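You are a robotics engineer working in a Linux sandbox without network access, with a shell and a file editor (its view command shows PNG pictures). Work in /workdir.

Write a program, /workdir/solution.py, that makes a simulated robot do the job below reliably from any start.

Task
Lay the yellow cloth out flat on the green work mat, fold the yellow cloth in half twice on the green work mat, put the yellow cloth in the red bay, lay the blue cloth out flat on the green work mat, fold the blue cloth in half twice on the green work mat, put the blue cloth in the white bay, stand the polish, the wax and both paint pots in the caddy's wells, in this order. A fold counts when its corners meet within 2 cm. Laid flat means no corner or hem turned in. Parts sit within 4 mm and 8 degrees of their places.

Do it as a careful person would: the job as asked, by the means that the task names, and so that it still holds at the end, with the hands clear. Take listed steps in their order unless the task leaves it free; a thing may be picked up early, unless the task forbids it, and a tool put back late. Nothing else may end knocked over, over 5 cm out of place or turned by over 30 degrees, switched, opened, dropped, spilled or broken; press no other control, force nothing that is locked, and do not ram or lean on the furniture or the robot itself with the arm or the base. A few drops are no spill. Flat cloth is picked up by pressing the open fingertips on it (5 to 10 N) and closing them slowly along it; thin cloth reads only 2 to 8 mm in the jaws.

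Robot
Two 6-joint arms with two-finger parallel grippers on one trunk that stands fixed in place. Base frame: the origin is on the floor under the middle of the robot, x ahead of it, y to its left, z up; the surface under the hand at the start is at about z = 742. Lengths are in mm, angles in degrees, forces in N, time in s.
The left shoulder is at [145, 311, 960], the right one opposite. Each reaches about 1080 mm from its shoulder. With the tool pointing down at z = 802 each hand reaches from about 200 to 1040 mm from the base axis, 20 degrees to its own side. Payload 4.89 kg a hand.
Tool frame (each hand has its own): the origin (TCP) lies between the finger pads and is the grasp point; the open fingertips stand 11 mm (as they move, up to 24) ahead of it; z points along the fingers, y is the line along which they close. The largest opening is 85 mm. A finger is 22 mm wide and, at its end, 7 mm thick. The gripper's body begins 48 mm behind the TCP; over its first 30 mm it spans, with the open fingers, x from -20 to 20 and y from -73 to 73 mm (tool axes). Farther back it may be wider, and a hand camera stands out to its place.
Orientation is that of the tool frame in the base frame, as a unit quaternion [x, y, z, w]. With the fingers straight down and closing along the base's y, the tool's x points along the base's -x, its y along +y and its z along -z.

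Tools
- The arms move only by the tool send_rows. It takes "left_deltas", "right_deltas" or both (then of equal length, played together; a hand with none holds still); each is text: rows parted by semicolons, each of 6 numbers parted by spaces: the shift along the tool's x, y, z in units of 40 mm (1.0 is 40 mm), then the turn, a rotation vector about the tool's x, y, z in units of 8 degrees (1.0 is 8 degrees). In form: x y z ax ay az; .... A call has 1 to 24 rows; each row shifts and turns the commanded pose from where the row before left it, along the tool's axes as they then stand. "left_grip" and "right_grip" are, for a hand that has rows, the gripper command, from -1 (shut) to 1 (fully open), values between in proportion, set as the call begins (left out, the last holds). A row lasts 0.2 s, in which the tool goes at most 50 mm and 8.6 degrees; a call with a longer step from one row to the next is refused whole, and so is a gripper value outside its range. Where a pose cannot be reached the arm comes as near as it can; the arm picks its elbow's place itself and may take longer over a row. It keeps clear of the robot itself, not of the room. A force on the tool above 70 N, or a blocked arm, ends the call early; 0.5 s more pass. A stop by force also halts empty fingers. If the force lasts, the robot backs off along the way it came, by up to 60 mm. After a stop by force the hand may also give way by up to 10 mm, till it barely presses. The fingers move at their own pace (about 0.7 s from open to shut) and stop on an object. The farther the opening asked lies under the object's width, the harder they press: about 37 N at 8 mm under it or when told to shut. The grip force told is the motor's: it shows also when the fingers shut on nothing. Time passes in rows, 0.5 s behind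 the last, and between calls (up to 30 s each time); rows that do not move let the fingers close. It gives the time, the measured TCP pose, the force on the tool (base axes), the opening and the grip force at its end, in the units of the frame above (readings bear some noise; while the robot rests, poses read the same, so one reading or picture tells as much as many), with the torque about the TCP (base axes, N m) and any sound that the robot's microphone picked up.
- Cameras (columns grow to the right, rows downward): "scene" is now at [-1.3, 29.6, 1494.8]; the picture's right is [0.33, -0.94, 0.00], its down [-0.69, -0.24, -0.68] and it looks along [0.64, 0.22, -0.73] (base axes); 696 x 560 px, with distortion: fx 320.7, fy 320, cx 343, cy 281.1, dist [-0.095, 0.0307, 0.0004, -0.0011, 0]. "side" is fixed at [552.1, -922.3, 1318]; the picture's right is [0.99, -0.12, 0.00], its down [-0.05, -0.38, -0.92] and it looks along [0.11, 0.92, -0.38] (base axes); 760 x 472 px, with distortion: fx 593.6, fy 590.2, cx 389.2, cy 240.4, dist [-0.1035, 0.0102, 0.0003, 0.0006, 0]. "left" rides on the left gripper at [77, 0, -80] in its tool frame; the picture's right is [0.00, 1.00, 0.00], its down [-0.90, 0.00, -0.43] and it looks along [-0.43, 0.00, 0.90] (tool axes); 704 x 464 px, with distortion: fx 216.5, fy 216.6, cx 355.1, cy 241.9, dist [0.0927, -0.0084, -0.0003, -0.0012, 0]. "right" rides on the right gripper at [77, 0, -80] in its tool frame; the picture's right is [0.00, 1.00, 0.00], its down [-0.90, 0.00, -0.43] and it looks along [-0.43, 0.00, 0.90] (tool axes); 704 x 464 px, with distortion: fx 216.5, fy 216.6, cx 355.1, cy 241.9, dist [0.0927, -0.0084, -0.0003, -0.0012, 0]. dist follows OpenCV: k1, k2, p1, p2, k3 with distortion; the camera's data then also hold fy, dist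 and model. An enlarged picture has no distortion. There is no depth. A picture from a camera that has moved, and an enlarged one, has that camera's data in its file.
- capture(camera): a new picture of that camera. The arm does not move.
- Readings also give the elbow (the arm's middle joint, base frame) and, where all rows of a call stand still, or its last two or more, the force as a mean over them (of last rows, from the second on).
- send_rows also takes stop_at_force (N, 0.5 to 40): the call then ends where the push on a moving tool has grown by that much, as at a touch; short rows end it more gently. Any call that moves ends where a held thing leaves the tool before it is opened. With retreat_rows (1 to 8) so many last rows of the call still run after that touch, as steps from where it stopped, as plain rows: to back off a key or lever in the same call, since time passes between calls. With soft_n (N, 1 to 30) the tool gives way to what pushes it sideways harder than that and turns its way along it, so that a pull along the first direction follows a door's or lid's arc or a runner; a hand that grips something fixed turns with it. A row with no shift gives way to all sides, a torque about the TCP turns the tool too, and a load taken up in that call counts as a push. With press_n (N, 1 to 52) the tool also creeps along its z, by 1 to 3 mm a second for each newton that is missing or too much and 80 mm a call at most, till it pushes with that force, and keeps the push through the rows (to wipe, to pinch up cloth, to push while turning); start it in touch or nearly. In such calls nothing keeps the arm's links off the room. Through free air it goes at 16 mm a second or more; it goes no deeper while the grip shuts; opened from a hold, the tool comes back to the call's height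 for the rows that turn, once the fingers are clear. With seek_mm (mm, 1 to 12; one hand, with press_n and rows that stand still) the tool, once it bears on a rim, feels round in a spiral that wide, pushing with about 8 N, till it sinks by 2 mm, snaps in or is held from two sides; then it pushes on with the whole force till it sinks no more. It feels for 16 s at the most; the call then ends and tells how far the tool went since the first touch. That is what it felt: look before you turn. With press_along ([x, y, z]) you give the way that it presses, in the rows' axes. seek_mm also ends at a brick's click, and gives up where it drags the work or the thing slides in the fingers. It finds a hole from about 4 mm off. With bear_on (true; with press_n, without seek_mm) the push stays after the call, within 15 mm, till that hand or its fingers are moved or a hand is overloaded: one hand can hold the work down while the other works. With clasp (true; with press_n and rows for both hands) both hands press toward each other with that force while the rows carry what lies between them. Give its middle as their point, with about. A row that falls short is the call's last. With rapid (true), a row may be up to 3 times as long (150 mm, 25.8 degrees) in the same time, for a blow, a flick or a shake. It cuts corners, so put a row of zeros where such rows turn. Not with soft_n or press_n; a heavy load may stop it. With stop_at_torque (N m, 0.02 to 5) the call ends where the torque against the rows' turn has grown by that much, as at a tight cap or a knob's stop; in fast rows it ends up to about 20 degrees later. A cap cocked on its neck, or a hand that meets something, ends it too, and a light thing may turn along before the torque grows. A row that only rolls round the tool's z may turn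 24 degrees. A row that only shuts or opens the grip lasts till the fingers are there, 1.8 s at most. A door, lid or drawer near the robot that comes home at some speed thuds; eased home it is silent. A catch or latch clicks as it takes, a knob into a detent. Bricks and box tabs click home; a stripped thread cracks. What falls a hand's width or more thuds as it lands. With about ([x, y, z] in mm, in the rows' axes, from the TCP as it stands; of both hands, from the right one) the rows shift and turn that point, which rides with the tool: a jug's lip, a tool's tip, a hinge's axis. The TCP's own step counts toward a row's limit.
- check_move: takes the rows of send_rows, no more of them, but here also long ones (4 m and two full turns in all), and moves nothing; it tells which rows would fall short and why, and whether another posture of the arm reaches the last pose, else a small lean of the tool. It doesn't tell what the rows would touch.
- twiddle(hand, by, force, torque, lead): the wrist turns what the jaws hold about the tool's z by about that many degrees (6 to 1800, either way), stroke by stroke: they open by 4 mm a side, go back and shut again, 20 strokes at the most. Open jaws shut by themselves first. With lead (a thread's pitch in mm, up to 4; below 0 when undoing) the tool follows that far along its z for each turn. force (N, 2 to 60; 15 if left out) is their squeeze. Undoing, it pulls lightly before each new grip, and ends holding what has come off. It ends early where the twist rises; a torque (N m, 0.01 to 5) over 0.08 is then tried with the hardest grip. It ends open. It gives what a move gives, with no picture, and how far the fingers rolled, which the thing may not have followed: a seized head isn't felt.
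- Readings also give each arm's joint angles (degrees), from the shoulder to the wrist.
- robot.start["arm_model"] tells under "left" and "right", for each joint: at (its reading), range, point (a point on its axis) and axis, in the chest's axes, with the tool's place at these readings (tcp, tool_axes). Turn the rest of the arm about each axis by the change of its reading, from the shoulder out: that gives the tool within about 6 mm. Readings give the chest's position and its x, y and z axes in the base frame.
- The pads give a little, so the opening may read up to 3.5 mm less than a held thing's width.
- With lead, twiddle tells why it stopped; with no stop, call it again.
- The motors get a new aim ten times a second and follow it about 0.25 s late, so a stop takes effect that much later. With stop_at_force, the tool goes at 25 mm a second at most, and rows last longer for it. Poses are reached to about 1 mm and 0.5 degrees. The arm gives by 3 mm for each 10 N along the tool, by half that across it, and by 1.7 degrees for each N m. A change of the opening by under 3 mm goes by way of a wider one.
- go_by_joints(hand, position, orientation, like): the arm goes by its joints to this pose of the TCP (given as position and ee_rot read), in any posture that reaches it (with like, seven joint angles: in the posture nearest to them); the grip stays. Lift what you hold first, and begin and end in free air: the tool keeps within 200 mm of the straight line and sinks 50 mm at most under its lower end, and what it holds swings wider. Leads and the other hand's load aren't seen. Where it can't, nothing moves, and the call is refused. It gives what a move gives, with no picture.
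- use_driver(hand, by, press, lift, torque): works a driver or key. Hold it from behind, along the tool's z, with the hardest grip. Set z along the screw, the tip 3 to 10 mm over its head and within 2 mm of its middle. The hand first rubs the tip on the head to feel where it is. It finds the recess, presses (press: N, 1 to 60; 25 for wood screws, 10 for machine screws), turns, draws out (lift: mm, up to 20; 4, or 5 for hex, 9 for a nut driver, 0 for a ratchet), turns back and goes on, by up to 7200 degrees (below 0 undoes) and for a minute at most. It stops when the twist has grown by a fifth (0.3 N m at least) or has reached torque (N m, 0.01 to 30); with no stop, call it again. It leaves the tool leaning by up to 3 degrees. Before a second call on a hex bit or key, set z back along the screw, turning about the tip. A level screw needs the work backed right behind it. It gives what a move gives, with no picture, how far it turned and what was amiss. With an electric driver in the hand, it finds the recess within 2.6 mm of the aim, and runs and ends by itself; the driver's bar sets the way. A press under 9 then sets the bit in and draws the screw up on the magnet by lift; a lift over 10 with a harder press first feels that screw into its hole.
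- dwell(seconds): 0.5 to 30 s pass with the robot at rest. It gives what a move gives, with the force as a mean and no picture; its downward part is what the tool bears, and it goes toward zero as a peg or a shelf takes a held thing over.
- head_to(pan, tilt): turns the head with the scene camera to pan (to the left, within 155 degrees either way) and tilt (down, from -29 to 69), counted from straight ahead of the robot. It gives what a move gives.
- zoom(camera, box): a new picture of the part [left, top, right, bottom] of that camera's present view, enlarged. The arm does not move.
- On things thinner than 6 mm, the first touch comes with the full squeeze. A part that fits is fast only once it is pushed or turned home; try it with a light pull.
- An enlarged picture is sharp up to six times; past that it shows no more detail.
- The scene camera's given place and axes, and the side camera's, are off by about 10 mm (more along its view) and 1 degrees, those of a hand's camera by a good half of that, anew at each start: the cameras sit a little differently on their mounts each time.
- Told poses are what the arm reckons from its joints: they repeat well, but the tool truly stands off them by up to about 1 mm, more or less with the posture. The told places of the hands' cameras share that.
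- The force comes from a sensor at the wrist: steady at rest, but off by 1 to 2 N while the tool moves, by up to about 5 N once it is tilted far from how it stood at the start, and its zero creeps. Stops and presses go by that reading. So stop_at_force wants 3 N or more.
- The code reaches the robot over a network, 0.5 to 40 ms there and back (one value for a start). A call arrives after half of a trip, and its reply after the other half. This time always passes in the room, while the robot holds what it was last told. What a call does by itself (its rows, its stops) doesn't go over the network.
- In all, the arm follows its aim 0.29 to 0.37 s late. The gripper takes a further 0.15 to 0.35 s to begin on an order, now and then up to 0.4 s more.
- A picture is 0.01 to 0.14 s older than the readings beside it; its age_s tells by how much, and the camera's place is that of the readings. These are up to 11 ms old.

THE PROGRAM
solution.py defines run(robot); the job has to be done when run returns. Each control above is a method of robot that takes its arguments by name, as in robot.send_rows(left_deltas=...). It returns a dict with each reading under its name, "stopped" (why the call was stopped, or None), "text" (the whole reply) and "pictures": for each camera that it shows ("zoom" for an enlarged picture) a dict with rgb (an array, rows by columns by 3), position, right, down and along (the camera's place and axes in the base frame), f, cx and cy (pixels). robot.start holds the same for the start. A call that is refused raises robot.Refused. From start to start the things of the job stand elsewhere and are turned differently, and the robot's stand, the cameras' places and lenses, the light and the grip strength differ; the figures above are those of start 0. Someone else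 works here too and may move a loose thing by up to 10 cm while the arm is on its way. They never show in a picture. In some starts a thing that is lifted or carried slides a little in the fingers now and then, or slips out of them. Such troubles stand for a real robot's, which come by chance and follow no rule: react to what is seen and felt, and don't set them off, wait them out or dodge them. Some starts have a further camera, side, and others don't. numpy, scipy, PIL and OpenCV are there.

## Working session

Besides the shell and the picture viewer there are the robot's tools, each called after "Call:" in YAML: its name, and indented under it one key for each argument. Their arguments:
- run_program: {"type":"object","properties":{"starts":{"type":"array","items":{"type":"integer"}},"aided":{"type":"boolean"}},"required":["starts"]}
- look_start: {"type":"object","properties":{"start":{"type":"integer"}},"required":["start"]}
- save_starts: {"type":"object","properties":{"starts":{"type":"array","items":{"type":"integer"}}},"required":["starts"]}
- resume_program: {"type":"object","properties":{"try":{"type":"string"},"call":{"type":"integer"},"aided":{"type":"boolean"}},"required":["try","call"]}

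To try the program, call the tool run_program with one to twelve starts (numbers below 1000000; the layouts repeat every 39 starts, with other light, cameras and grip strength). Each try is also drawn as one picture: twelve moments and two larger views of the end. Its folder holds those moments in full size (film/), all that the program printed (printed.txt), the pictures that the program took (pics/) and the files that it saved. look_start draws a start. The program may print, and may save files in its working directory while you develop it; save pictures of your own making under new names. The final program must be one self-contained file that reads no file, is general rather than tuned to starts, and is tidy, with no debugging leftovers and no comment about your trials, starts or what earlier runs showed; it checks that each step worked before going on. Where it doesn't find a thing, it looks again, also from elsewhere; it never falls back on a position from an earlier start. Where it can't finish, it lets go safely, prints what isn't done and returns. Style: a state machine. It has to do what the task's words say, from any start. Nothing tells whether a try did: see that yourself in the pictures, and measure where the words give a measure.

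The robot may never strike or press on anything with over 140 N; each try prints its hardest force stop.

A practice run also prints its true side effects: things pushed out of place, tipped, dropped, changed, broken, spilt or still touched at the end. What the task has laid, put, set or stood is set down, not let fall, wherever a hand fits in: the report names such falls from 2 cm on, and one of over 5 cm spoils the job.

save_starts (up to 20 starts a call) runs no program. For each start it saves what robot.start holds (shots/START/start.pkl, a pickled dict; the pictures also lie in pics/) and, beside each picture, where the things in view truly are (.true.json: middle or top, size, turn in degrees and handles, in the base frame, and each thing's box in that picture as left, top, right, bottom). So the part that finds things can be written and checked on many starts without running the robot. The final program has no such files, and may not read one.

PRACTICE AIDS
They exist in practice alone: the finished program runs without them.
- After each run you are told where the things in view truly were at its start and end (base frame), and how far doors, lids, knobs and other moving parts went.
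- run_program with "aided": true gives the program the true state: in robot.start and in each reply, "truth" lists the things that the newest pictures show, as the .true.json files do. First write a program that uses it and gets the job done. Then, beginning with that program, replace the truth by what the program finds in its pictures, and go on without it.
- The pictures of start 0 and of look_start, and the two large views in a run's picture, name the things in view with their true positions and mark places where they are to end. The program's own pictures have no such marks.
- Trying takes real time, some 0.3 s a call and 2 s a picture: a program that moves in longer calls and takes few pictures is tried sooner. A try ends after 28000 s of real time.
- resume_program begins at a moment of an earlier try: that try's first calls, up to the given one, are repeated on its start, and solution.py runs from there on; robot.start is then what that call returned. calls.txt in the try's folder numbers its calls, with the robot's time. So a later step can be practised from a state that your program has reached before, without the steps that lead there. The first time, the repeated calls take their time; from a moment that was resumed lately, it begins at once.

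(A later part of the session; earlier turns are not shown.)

View /tmp/m.png

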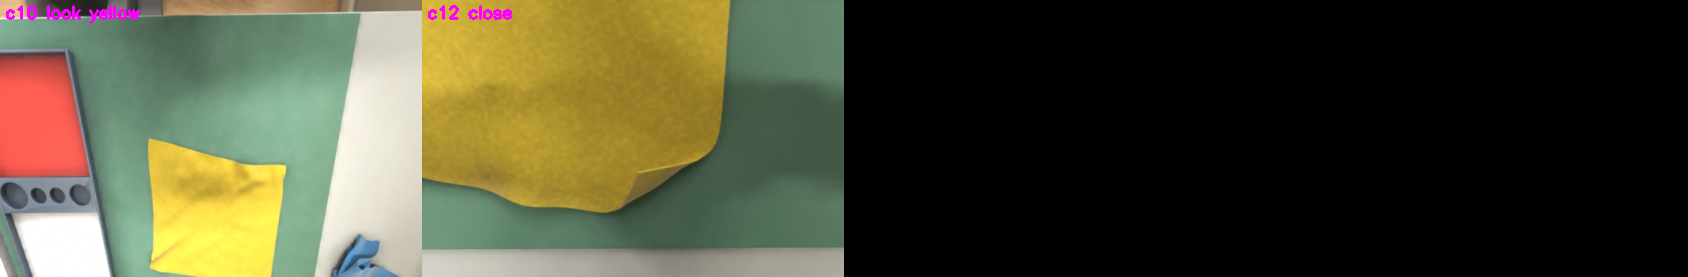

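```bash
cd /workdir && ls . src dev runs | head -150 && wc -l src/* && cat src/a_core.py
```

```text
.:
dev
pics
runs
shots
solution.py
src
start0

dev:
dbg.py
e1.py
e2.py
e3.py
e4.py
e5.py
e6.py
e7.py
e8.py
e9.py
ed.py
kin.py
last.sh
ld.py
lib0.py
lib1.py
looks.py
mk.sh
montage.py
res.py
sol.py
tab.py
tab2.py
tagged.py
tail.sh
vis.py

runs:
003_start6
004_start6
005_start34
005_start38
005_start6
006_start6
007_start6
008_start6
009_start6
010_start0
010_start12
010_start2
010_start23
010_start3
010_start30
010_start31
010_start37
010_start5
010_start7
010_start8
010_start9
011_start18
011_start31
011_start37
011_start9
012_start31
012_start37
012_start9
013_start12
013_start2
013_start3
013_start7
014_start12
015_start12

src:
a_core.py
b_survey.py
c_things.py
d_outline.py
e_bench.py
f_cloth.py
  319 src/a_core.py
  111 src/b_survey.py
   97 src/c_things.py
   75 src/d_outline.py
  215 src/e_bench.py
  141 src/f_cloth.py
  958 total
import itertools
from collections import namedtuple

import cv2
import numpy as np
from scipy.ndimage import gaussian_filter1d, maximum_filter1d
from scipy.optimize import least_squares
from scipy.spatial.transform import Rotation

LEFT, RIGHT = "left", "right"
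HANDS = (LEFT, RIGHT)
MAT_Z = 742.0
MAT_HALF = np.array([227.0, 309.0])
WALL_OFFSET = 545.0             # from the mat's middle to the wall on its left
WORK_FAR = 198.0                # the cloths need the mat up to so far behind its middle
TIP = 24.0                      # the shut fingertips' lead over the TCP
CLEAR = 115.0                   # fingertips so high pass over all that stands on the table
SQUARE = np.array([[-1.0, -1.0], [1.0, -1.0], [1.0, 1.0], [-1.0, 1.0]])


# ---------------------------------------------------------------- geometry

def norm(v):
    return float(np.linalg.norm(v))


def unit(v):
    return np.asarray(v, float) / max(norm(v), 1e-9)


def bearing(v):
    return float(np.degrees(np.arctan2(v[1], v[0])))


def heading(degrees):
    return np.array([np.cos(np.radians(degrees)), np.sin(np.radians(degrees))])


def across(v):
    """The plane vector turned by a quarter turn to the left."""
    return np.array([-v[1], v[0]])


def wrap(degrees, period=360.0):
    return (degrees + period / 2) % period - period / 2


def turned(points, degrees):
    x = heading(degrees)
    return np.asarray(points, float) @ np.array([x, across(x)])


def gap_to_segment(points, a, b):
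    points = np.asarray(points, float)
    share = np.clip((points - a) @ (b - a) / max(norm(b - a) ** 2, 1e-9), 0, 1)
    return np.linalg.norm(points - a - share[..., None] * (b - a), axis=-1)


def at_height(points, height):
    """Plane points as points in space, so high over the mat."""
    points = np.asarray(points, float)
    z = np.broadcast_to(MAT_Z + height, points.shape[:-1])
    return np.concatenate([points, z[..., None]], axis=-1)


def pose(xy, height, yaw=0.0, pitch=0.0, roll=0.0):
    """A hand's pose: the place of the shut fingertips, their height over the mat, and angles.

    At yaw 0 the fingers close along y and the camera is on the robot's side. Pitch swings the
    fingertips forward about the closing line, roll swings them to the left along it.
    """
    return np.array([xy[0], xy[1], height, yaw, pitch, roll], float)


def raised(p, by):
    return p + np.array([0, 0, by, 0, 0, 0])


def shifted(p, by):
    return p + np.array([by[0], by[1], 0, 0, 0, 0])


RIGHT_REST = pose([400, -400], 200, 60)
DOWNWARD = np.diag([-1.0, 1.0, -1.0])


def tool_frame(p):
    """The TCP and the tool's axes for a pose."""
    axes = Rotation.from_euler("ZYX", [p[3], -p[4], p[5]], degrees=True).as_matrix() @ DOWNWARD
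    return at_height(p[:2], p[2]) - TIP * axes[:, 2], axes


def tip_retreat(opening):
    """How far the fingertips stand behind their shut place at this opening."""
    return float(np.interp(opening, [0, 25, 40, 60, 85], [0, 0.1, 1.4, 4.8, 13]))


def arm_shape(hand, p):
    """The arm's azimuth, its stretch from shoulder to wrist, and the wrist housing's place."""
    side = 1 if hand == LEFT else -1
    shoulder = np.array([60.0, 420.0 * side, 960.0])
    tcp, axes = tool_frame(p)
    wrist = tcp - 242 * axes[:, 2] - shoulder
    azimuth = bearing(wrist) + side * np.degrees(np.arcsin(134 / max(norm(wrist[:2]), 134)))
    lateral = np.append(heading(azimuth + 90), 0)
    housing = wrist + 134 * side * lateral - 100 * unit(np.cross(axes[:, 2], lateral))
    return azimuth, norm(housing), shoulder + housing


# ---------------------------------------------------------------- the arms

class Setback(Exception):
    """A step did not come off; the job goes on from a fresh look."""


class Slipped(Setback):
    """What a hand held has left it."""


class Arms:
    """Moves the hands through poses and keeps the newest readings."""

    def __init__(self, robot):
        self.robot = robot
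        self.readings = dict(robot.start)
        self.aims = {hand: self.pose(hand) for hand in HANDS}
        self.wall_y = np.inf

    def width(self, hand):
        return self.readings[hand + "_width"]

    def force(self, hand):
        return np.array(self.readings[hand + "_wrist_force"], float)

    def moment(self, hand):
        return np.array(self.readings[hand + "_moment"], float)

    def pose(self, hand):
        axes = Rotation.from_quat(self.readings[hand + "_ee_rot"]).as_matrix()
        tips = np.array(self.readings[hand + "_position"]) + TIP * axes[:, 2]
        yaw, nod, roll = Rotation.from_matrix(axes @ DOWNWARD).as_euler("ZYX", degrees=True)
        p = pose(tips, tips[2] - MAT_Z, yaw, -nod, roll)
        azimuth = arm_shape(hand, p)[0]
        p[3] = azimuth + wrap(yaw - azimuth)
        return p

    def reaches(self, hand, p):
        """Whether the arm gets to the pose, with wrist, fingers and camera clear of the wall."""
        azimuth, stretch, housing = arm_shape(hand, p)
        tcp, axes = tool_frame(p)
        outermost = max(housing[1] + 75, (tcp + axes @ [90, 0, -90])[1] + 40,
                        (tcp - 242 * axes[:, 2])[1] + 70, tcp[1] + 80)
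        return 150 < stretch < 805 and abs(p[3] - azimuth) < 160 and outermost < self.wall_y

    def leaned(self, hand, p):
        """The pose, with the tool leaning as far from or toward the arm's base as reach needs."""
        radial = np.r_[0, 0, 0, 0, heading(arm_shape(hand, p)[0] - p[3])]
        for lean in sorted(range(-44, 45, 4), key=abs):
            if self.reaches(hand, p + lean * radial):
                return p + lean * radial
        return None

    def pitched(self, hand, poses, most=32):
        """The poses with the least common pitch that brings them all within reach."""
        for pitch in sorted(range(-most, most + 1, 4), key=abs):
            tried = [p + [0, 0, 0, 0, pitch, 0] for p in poses]
            if all(self.reaches(hand, p) for p in tried):
                return tried
        return None

    def follow(self, stations, step=45.0, opening=None, rest=1, **options):
        """Takes the hands through stations ({hand: pose}, optionally with its own "step").

        Returns why the robot stopped early, if that was asked for; other stops are setbacks.
        """
        hands = [h for h in HANDS if any(h in station for station in stations)]
        tracks = {h: [self.aims[h]] for h in hands}
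        for station in stations:
            ends = {h: (tracks[h][-1], station.get(h, tracks[h][-1])) for h in hands}
            count = max(max(norm(b[:3] - a[:3]) / station.get("step", step),
                            np.abs(b[3:] - a[3:]).sum() / 8.4) for a, b in ends.values())
            for h, (a, b) in ends.items():
                tracks[h].extend(np.linspace(a, b, int(np.ceil(count)) + 1)[1:])
        tracks = {h: track + [track[-1]] * rest for h, track in tracks.items()}
        for first in range(0, len(tracks[hands[0]]) - 1, 24):
            why = self._send({h: track[first:first + 25] for h, track in tracks.items()}, opening, options)
            if why and "as was asked" in why:
                return why
            if why:
                raise (Slipped if "left the tool" in why else Setback)(why)
        return None

    def move(self, hand, *poses, **options):
        return self.follow([{hand: p} for p in poses], **options)

    def travel(self, goals, opening=None):
        """Takes hands up, over the things on the table and down to their goals ({hand: pose})."""
        def aloft(hand, p):
            high = raised(p, max(CLEAR - p[2], 0))
            leaned = self.leaned(hand, high)
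            return high if leaned is None else leaned

        self.follow([{h: aloft(h, self.aims[h]) for h in goals},
                     {h: aloft(h, p) for h, p in goals.items()}, goals], opening=opening)

    def stay(self, hands, rows=1, opening=None, **options):
        """Holds still, while the fingers move or the tool presses."""
        return self.follow([{h: self.aims[h] for h in hands}], opening=opening, rest=rows, **options)

    def feel(self, hand, goal, step, force):
        """Moves till the goal or a touch that a second try confirms; tells whether it touched."""
        touch = None
        while self.move(hand, goal, step=step, stop_at_force=force):
            if touch is not None and norm(self.pose(hand)[:3] - goal[:3]) > norm(touch - goal[:3]) - 1.5:
                return True
            touch = self.pose(hand)[:3]
        return False

    @staticmethod
    def _deltas(tracks):
        texts = {}
        for hand, track in tracks.items():
            frames = [tool_frame(p) for p in track]
            rows = [np.r_[axes.T @ (to - tcp) / 40,
                          Rotation.from_matrix(axes.T @ to_axes).as_rotvec(degrees=True) / 8]
                    for (tcp, axes), (to, to_axes) in zip(frames, frames[1:])]
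            texts[hand + "_deltas"] = "; ".join(" ".join(f"{v:.4f}" for v in row) for row in rows)
        return texts

    def _send(self, tracks, opening, options):
        call = {**self._deltas(tracks), **options}
        if opening is not None:
            call.update({hand + "_grip": float(np.clip(opening / 42.5 - 1, -1, 1)) for hand in tracks})
        reply = self.robot.send_rows(**call)
        self.readings.update(reply)
        self.aims.update({hand: track[-1] for hand, track in tracks.items()})
        for hand in HANDS:
            reached = self.pose(hand)
            if reply["stopped"] or hand in tracks and ("press_n" in options or norm(reached - self.aims[hand]) > 4):
                self.aims[hand] = reached
        return reply["stopped"]


# ---------------------------------------------------------------- pictures

class View:
    """A picture with its camera; mount corrects the told place and axes (mm, degrees)."""

    def __init__(self, picture, mount=np.zeros(6)):
        self.picture = picture
        told = np.column_stack([picture["right"], picture["down"], picture["along"]])
        self.place = np.asarray(picture["position"]) + told @ mount[:3]
        self.axes = told @ Rotation.from_rotvec(mount[3:], degrees=True).as_matrix()
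        self.focal = np.array([picture["f"], picture.get("fy", picture["f"])])
        self.centre = np.array([picture["cx"], picture["cy"]])
        self.dist = np.asarray(picture.get("dist", np.zeros(5)), float)
        self.rgb = np.ascontiguousarray(picture["rgb"])
        self.size = np.array(self.rgb.shape[1::-1])

    def _distort(self, ideal):
        k1, k2, p1, p2, k3 = self.dist
        x, y = ideal[..., 0], ideal[..., 1]
        r2 = np.minimum(x * x + y * y, 5.0)
        gain = 1 + r2 * (k1 + r2 * (k2 + r2 * k3))
        return np.stack([x * gain + 2 * p1 * x * y + p2 * (r2 + 2 * x * x),
                         y * gain + 2 * p2 * x * y + p1 * (r2 + 2 * y * y)], axis=-1)

    def pixels(self, points):
        local = (np.asarray(points, float) - self.place) @ self.axes
        ideal = np.clip(local[..., :2] / np.maximum(local[..., 2:], 1e-3), -20, 20)
        return self._distort(ideal) * self.focal + self.centre

    def ground(self, pixels, height=0.0):
        """Where the pixels' rays meet the level so high over the mat."""
        seen = (np.asarray(pixels, float) - self.centre) / self.focal
        ideal = seen.copy()
        for _ in range(12 if self.dist.any() else 0):
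            ideal += 0.8 * (seen - self._distort(ideal))
        rays = ideal @ self.axes[:, :2].T + self.axes[:, 2]
        drop = np.minimum(rays[..., 2:], -1e-3)
        return self.place[:2] + rays[..., :2] * (MAT_Z + height - self.place[2]) / drop

    def shows(self, points):
        """Which of the points lie within the picture."""
        uv = self.pixels(points)
        return ((uv > 2) & (uv < self.size - 3)).all(axis=-1)

    def sample(self, points, image=None, outside=0):
        """The picture's values (or those of an image like it) at a 2-D array of points."""
        uv = self.pixels(points).astype(np.float32)
        return cv2.remap(self.rgb if image is None else image, uv[..., 0], uv[..., 1],
                         cv2.INTER_LINEAR, borderValue=outside)


class Eye:
    """The left hand's camera."""

    def __init__(self, arms):
        self.arms = arms
        self.mount = np.zeros(6)
        self.lens = arms.robot.capture(camera=LEFT)["pictures"][LEFT]
        tcp, axes = tool_frame(arms.pose(LEFT))
        self.seat = {name: axes.T @ self.lens[name] for name in ("right", "down", "along")}
        self.offset = axes.T @ (self.lens["position"] - tcp)

    def whole(self):
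        return View(self.arms.robot.capture(camera=LEFT)["pictures"][LEFT], self.mount)

    def enlarged(self, centre, half, height=0.0):
        """An enlarged picture of the level square round the centre."""
        tcp, axes = tool_frame(self.arms.pose(LEFT))
        camera = {**self.lens, **{name: axes @ v for name, v in self.seat.items()},
                  "position": tcp + axes @ self.offset}
        view = View(camera, self.mount)
        pixels = view.pixels(at_height(centre + half * SQUARE, height))
        low = np.clip(pixels.min(axis=0), 0, view.size - 40)
        high = np.clip(pixels.max(axis=0), low + 40, view.size)
        reply = self.arms.robot.zoom(camera=LEFT, box=[int(v) for v in (*low, *high)])
        return View(reply["pictures"]["zoom"], self.mount)
```

```bash
cd /workdir && cat src/d_outline.py src/f_cloth.py
```

```text
# ---------------------------------------------------------------- a cloth's outline

SIDE = 250.0
Vertex = namedtuple("Vertex", "index place inward angle corner")


def ramp(value, zero, one):
    return float(np.clip((value - zero) / (one - zero), 0, 1))


def cloth_rim(view, colour, centre, half, caddy, height=2.0):
    """The rim of the largest patch of that colour: anticlockwise, a point to each mm."""
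    points = grid(centre, half, 1.0)
    top = cv2.GaussianBlur(view.sample(at_height(points, height), balanced(view.rgb)), (0, 0), 0.8)
    over_caddy = (np.abs(caddy.offsets(points)) < CADDY_HALF + 12).all(axis=-1)
    mask = colour_mask(top, colour, np.where(over_caddy, 1.0, 0.55)).astype(np.uint8)
    mask = cv2.morphologyEx(cv2.medianBlur(mask, 3), cv2.MORPH_CLOSE, np.ones((3, 3)))
    mask = largest_patch(mask)
    if mask.sum() < 3000:
        return None
    contour = cv2.findContours(mask.astype(np.uint8), cv2.RETR_EXTERNAL, cv2.CHAIN_APPROX_NONE)[0][0]
    rim = gaussian_filter1d(points[contour[:, 0, 1], contour[:, 0, 0]], 1.0, axis=0, mode="wrap")
    if cv2.contourArea(rim.astype(np.float32), oriented=True) < 0:
        rim = rim[::-1]
    run = np.r_[0, np.cumsum(np.linalg.norm(np.diff(rim, axis=0), axis=1))]
    return np.column_stack([np.interp(np.arange(run[-1]), run, column) for column in rim.T])


class Outline:
    """What a cloth's rim, seen from above, tells about how it lies."""

    def __init__(self, rim):
        self.rim = rim
        self.contour = rim.astype(np.float32)
        self.open = cv2.contourArea(self.contour) / SIDE ** 2
        centre, size, angle = cv2.minAreaRect(self.contour)
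        self.frame = Frame(centre, wrap(angle, 90))
        self.half = np.abs(self.frame.offsets(rim)).max(axis=0)
        self.vertices = self._vertices()

    def _chords(self, near, far):
        def ahead(by):
            return np.roll(self.rim, -by, axis=0) @ [1, 1j]
        return ahead(-near) - ahead(-far), ahead(far) - ahead(near)

    def _turning(self, near, far):
        before, after = self._chords(near, far)
        return np.angle(after / before, deg=True)

    def _vertices(self):
        """The rim's points, each with how much it looks like one of the cloth's own corners."""
        turning, fine, wide = self._turning(0, 12), self._turning(1, 7), self._turning(4, 24)
        before, after = self._chords(3, 20)
        vertices = []
        for i in np.flatnonzero((turning > 24) & (turning == maximum_filter1d(turning, 29, mode="wrap"))):
            inward = 1j * (before[i] / abs(before[i]) + after[i] / abs(after[i]))
            corner = ramp(fine[i], 50, 75) * ramp(wide[i], 55, 78) * (0.4 + 0.6 * ramp(wide[i], 135, 108))
            vertices.append(Vertex(i, self.rim[i], unit([inward.real, inward.imag]), 180 - wide[i], corner))
        return vertices

    def depth(self, point):
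        """How far inside the rim a point lies."""
        return cv2.pointPolygonTest(self.contour, (float(point[0]), float(point[1])), True)

    def waviness(self, a, b):
        """How far the rim between two vertices strays from the straight line, on its straighter side."""
        gaps = np.roll(gap_to_segment(self.rim, a.place, b.place), -a.index)
        return min(part.max() for part in np.split(gaps, [(b.index - a.index) % len(gaps)]))

    def corner_gaps(self):
        """How far the rim stays from each corner of its enclosing rectangle."""
        corners = self.frame.at(SQUARE * self.half)
        return np.linalg.norm(self.rim - corners[:, None], axis=-1).min(axis=1)


# ---------------------------------------------------------------- handling a cloth

LANE_Y = 60.0                   # the middle of the strip of the mat on which cloths are laid
OUTWARD = {LEFT: 1, RIGHT: -1}
Bite = namedtuple("Bite", "place inward")


class Cloth:
    """Spreads, folds and puts away the cloth of one colour."""

    def __init__(self, bench, colour):
        self.bench, self.arms, self.colour = bench, bench.arms, colour
        self.outline = None
        self.random = np.random.default_rng(0)

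    def look(self, offset=(-50, 100), half=235, height=400):
        """Takes the outline from above, with the hands clear of the cloth."""
        bench, centre = self.bench, self.bench.mat.at(offset)
        poses = [pose(centre + [60, 0], h) for h in range(height, height - 101, -20)]
        above = next((p for p in poses if self.arms.reaches(LEFT, p)), None)
        above = bench.vantage(poses[-1][:2], poses[-1][2]) if above is None else above
        self.arms.travel({LEFT: above, RIGHT: pose(bench.mat.at([-170, -260]), 260, 60)}, 85)
        rim = cloth_rim(bench.eye.enlarged(centre, half), self.colour, centre, half + 100, bench.caddy)
        self.outline = None if rim is None else Outline(rim)
        return self.outline

    def pinch_pose(self, hand, bite, natural):
        """The pose to pinch a bite with a yaw near the natural one, and what speaks against it."""
        ideal = natural + wrap(bearing(bite.inward) + 90 - natural, 180)
        choices = []
        for turn in range(-45, 46, 15):
            ends = self.arms.pitched(hand, [pose(bite.place, h, ideal + turn) for h in (0, 60)])
            if ends is not None:
                heel = np.clip(ends[0][4], -8, 8) * heading(ideal + turn)
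                choices.append(((turn / 60) ** 2 + (ends[0][4] / 50) ** 2, shifted(ends[0], heel)))
        return min(choices, key=lambda choice: choice[0], default=(np.inf, None))

    def pinch(self, poses, opening=34.0, force=7.0):
        """Presses the open fingertips on the cloth and closes them along it."""
        arms = self.arms
        arms.travel({h: raised(p, 60) for h, p in poses.items()}, opening)
        arms.follow([{h: raised(p, 8 + 0.2 * abs(p[4])) for h, p in poses.items()}], step=20)
        arms.stay(poses, 5, press_n=force)
        DBG('   press', *[(arms.pose(h)[2].round(1), arms.force(h)) for h in poses])
        arms.stay(poses, 4, opening=0, press_n=force)
        DBG('   shut', *[(arms.width(h), arms.force(h)) for h in poses])
        if min(arms.width(h) for h in poses) < 0.4:
            raise Setback("the fingers missed the cloth")

    def let_go(self, hands, opening=30.0):
        arms = self.arms
        arms.stay(hands, 3, opening=opening)
        arms.follow([{h: arms.aims[h] - np.r_[50 * tool_frame(arms.aims[h])[1][:, 2], 0, 0, 0]
                      for h in hands}], step=20, rest=0)

    def station(self, poses, step):
        """A station for Arms.follow, with the tools leaning where reach needs it."""
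        leaned = {h: self.arms.leaned(h, p) for h, p in poses.items()}
        return {**{h: poses[h] if p is None else p for h, p in leaned.items()}, "step": step}

    def trail(self, grip):
        """Lifts the cloth by one point till it hangs, and trails it out across the mat."""
        mat, yaw = self.bench.mat, -90.0 if grip[3] < 30 else 90.0
        self.pinch({LEFT: grip})
        start = mat.at([-70, -80])
        way = [(grip[:2] + 0.15 * (start - grip[:2]) - [30, 0], 120, grip[3], 25),
               (grip[:2] + 0.4 * (start - grip[:2]) - [30, 0], 370, grip[3], 35),
               (start + [0, 30], 370, yaw, 20), (start, 370, yaw, 8)]
        way += [(mat.at([-70, y]), h, yaw, 22) for y, h in ((-50, 335), (30, 290), (130, 205), (260, 50), (290, 20))]
        self.arms.follow([self.station({LEFT: pose(xy, h, turn)}, step) for xy, h, turn, step in way])
        self.let_go([LEFT])

    def choose_point(self, prefer):
        """The best pinch for one hand: at a likely corner, far along the preferred direction."""
        choices = []
        for vertex in self.outline.vertices:
            cost, grip = self.pinch_pose(LEFT, Bite(vertex.place + 13 * vertex.inward, vertex.inward), 0)
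            if grip is not None and self.outline.depth(vertex.place + 28 * vertex.inward) > 6:
                choices.append((vertex.corner + vertex.place @ prefer / 100 - cost
                                + self.random.normal(0, 0.1), grip))
        return max(choices, key=lambda choice: choice[0])[1] if choices else None

    def choose_pair(self):
        """The best pinches for both hands: at two likely corners, at best the ends of one hem."""
        choices = []
        for right, left in itertools.permutations(self.outline.vertices, 2):
            span, turn = norm(left.place - right.place), wrap(bearing(left.place - right.place) - 90)
            if span < 135 or not -80 < turn < 100:
                continue
            costs, grips = zip(*(self.pinch_pose(h, Bite(v.place + 13 * v.inward, v.inward), turn - 90 * OUTWARD[h])
                                 for h, v in ((LEFT, left), (RIGHT, right))))
            hem = ramp(self.outline.waviness(left, right), 25, 10) * ramp(abs(span - 240), 45, 20)
            merit = ((left.corner + right.corner) * (1 + 0.5 * hem) + 0.7 * hem + min(span, 260) / 200
                     - 2 * left.corner * right.corner * ramp(span, 255, 275) - sum(costs)
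                     - (turn / 150) ** 2 + self.random.normal(0, 0.1))
            if np.isfinite(merit):
                choices.append((merit, dict(zip(HANDS, grips))))
        return max(choices, key=lambda choice: choice[0])[1] if choices else None

    def abreast(self, x, height, span, trailing=0.0, y=LANE_Y):
        """Both hands side by side over the lane, leaning apart, the fingertips trailing."""
        mat = self.bench.mat
        return {h: pose(mat.at([x, y + OUTWARD[h] * span / 2]), height, mat.yaw - 90 * OUTWARD[h],
                        SPLAY[h], -trailing * OUTWARD[h]) for h in HANDS}

    def spread(self, grips):
        """Lifts the cloth by two points, draws it taut between them and lays it along the lane."""
        arms, mat = self.arms, self.bench.mat
        end = next((x for x in range(140, 40, -10)
                    if all(arms.reaches(h, p) for h, p in self.abreast(x, 60, 220, TRAILING).items())), 40)
        start = end - 350
        self.pinch(grips)
        line = grips[LEFT][:2] - grips[RIGHT][:2]
        middle = grips[RIGHT][:2] + line / 2
        span, turn = norm(line) - 8, wrap(bearing(line) - 90 - mat.yaw)
        aloft, stations = self.abreast(start + 40, 290, span), []
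        for share, height in ((0, 40), (0.1, 120), (0.25, 200), (0.5, 270), (0.75, 290), (1, 290)):
            centre = middle + share * (mat.at([start + 40, LANE_Y]) - middle)
            reach = heading(mat.yaw + 90 + (1 - share) * turn) * span / 2
            stations.append(self.station({h: np.r_[centre + OUTWARD[h] * reach, height,
                                                   grips[h][3:] + share * (aloft[h][3:] - grips[h][3:])]
                                          for h in HANDS}, 28))
        arms.follow(stations, rest=2)
        DBG('   aloft', span, *[(arms.width(h), arms.force(h), arms.pose(h) - stations[-1][h]) for h in HANDS])
        arms.feel(RIGHT, shifted(arms.aims[RIGHT], turned([0, span - 335], mat.yaw)), 4, 3.5)
        span = norm(arms.pose(LEFT)[:2] - arms.pose(RIGHT)[:2]) - 5
        DBG('   taut', span, *[(arms.width(h), arms.force(h)) for h in HANDS])
        y = max(LANE_Y, span / 2 - 60)
        way = ((0, 290, 0, 15), (20, 250, 0, 15), (70, 215, 0.1, 18), (170, 135, 0.5, 22),
               (290, 35, 1, 22), (350, RELEASE, 1, 15))
        arms.follow([self.station(self.abreast(start + x, height, span, share * TRAILING, y), step)
                     for x, height, share, step in way])
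        DBG('   laid', end, *[(arms.width(h), arms.force(h), arms.pose(h)) for h in HANDS])
        self.let_go(HANDS)


SPLAY = {LEFT: 15.0, RIGHT: 25.0}
TRAILING = 30.0
RELEASE = 18.0
```

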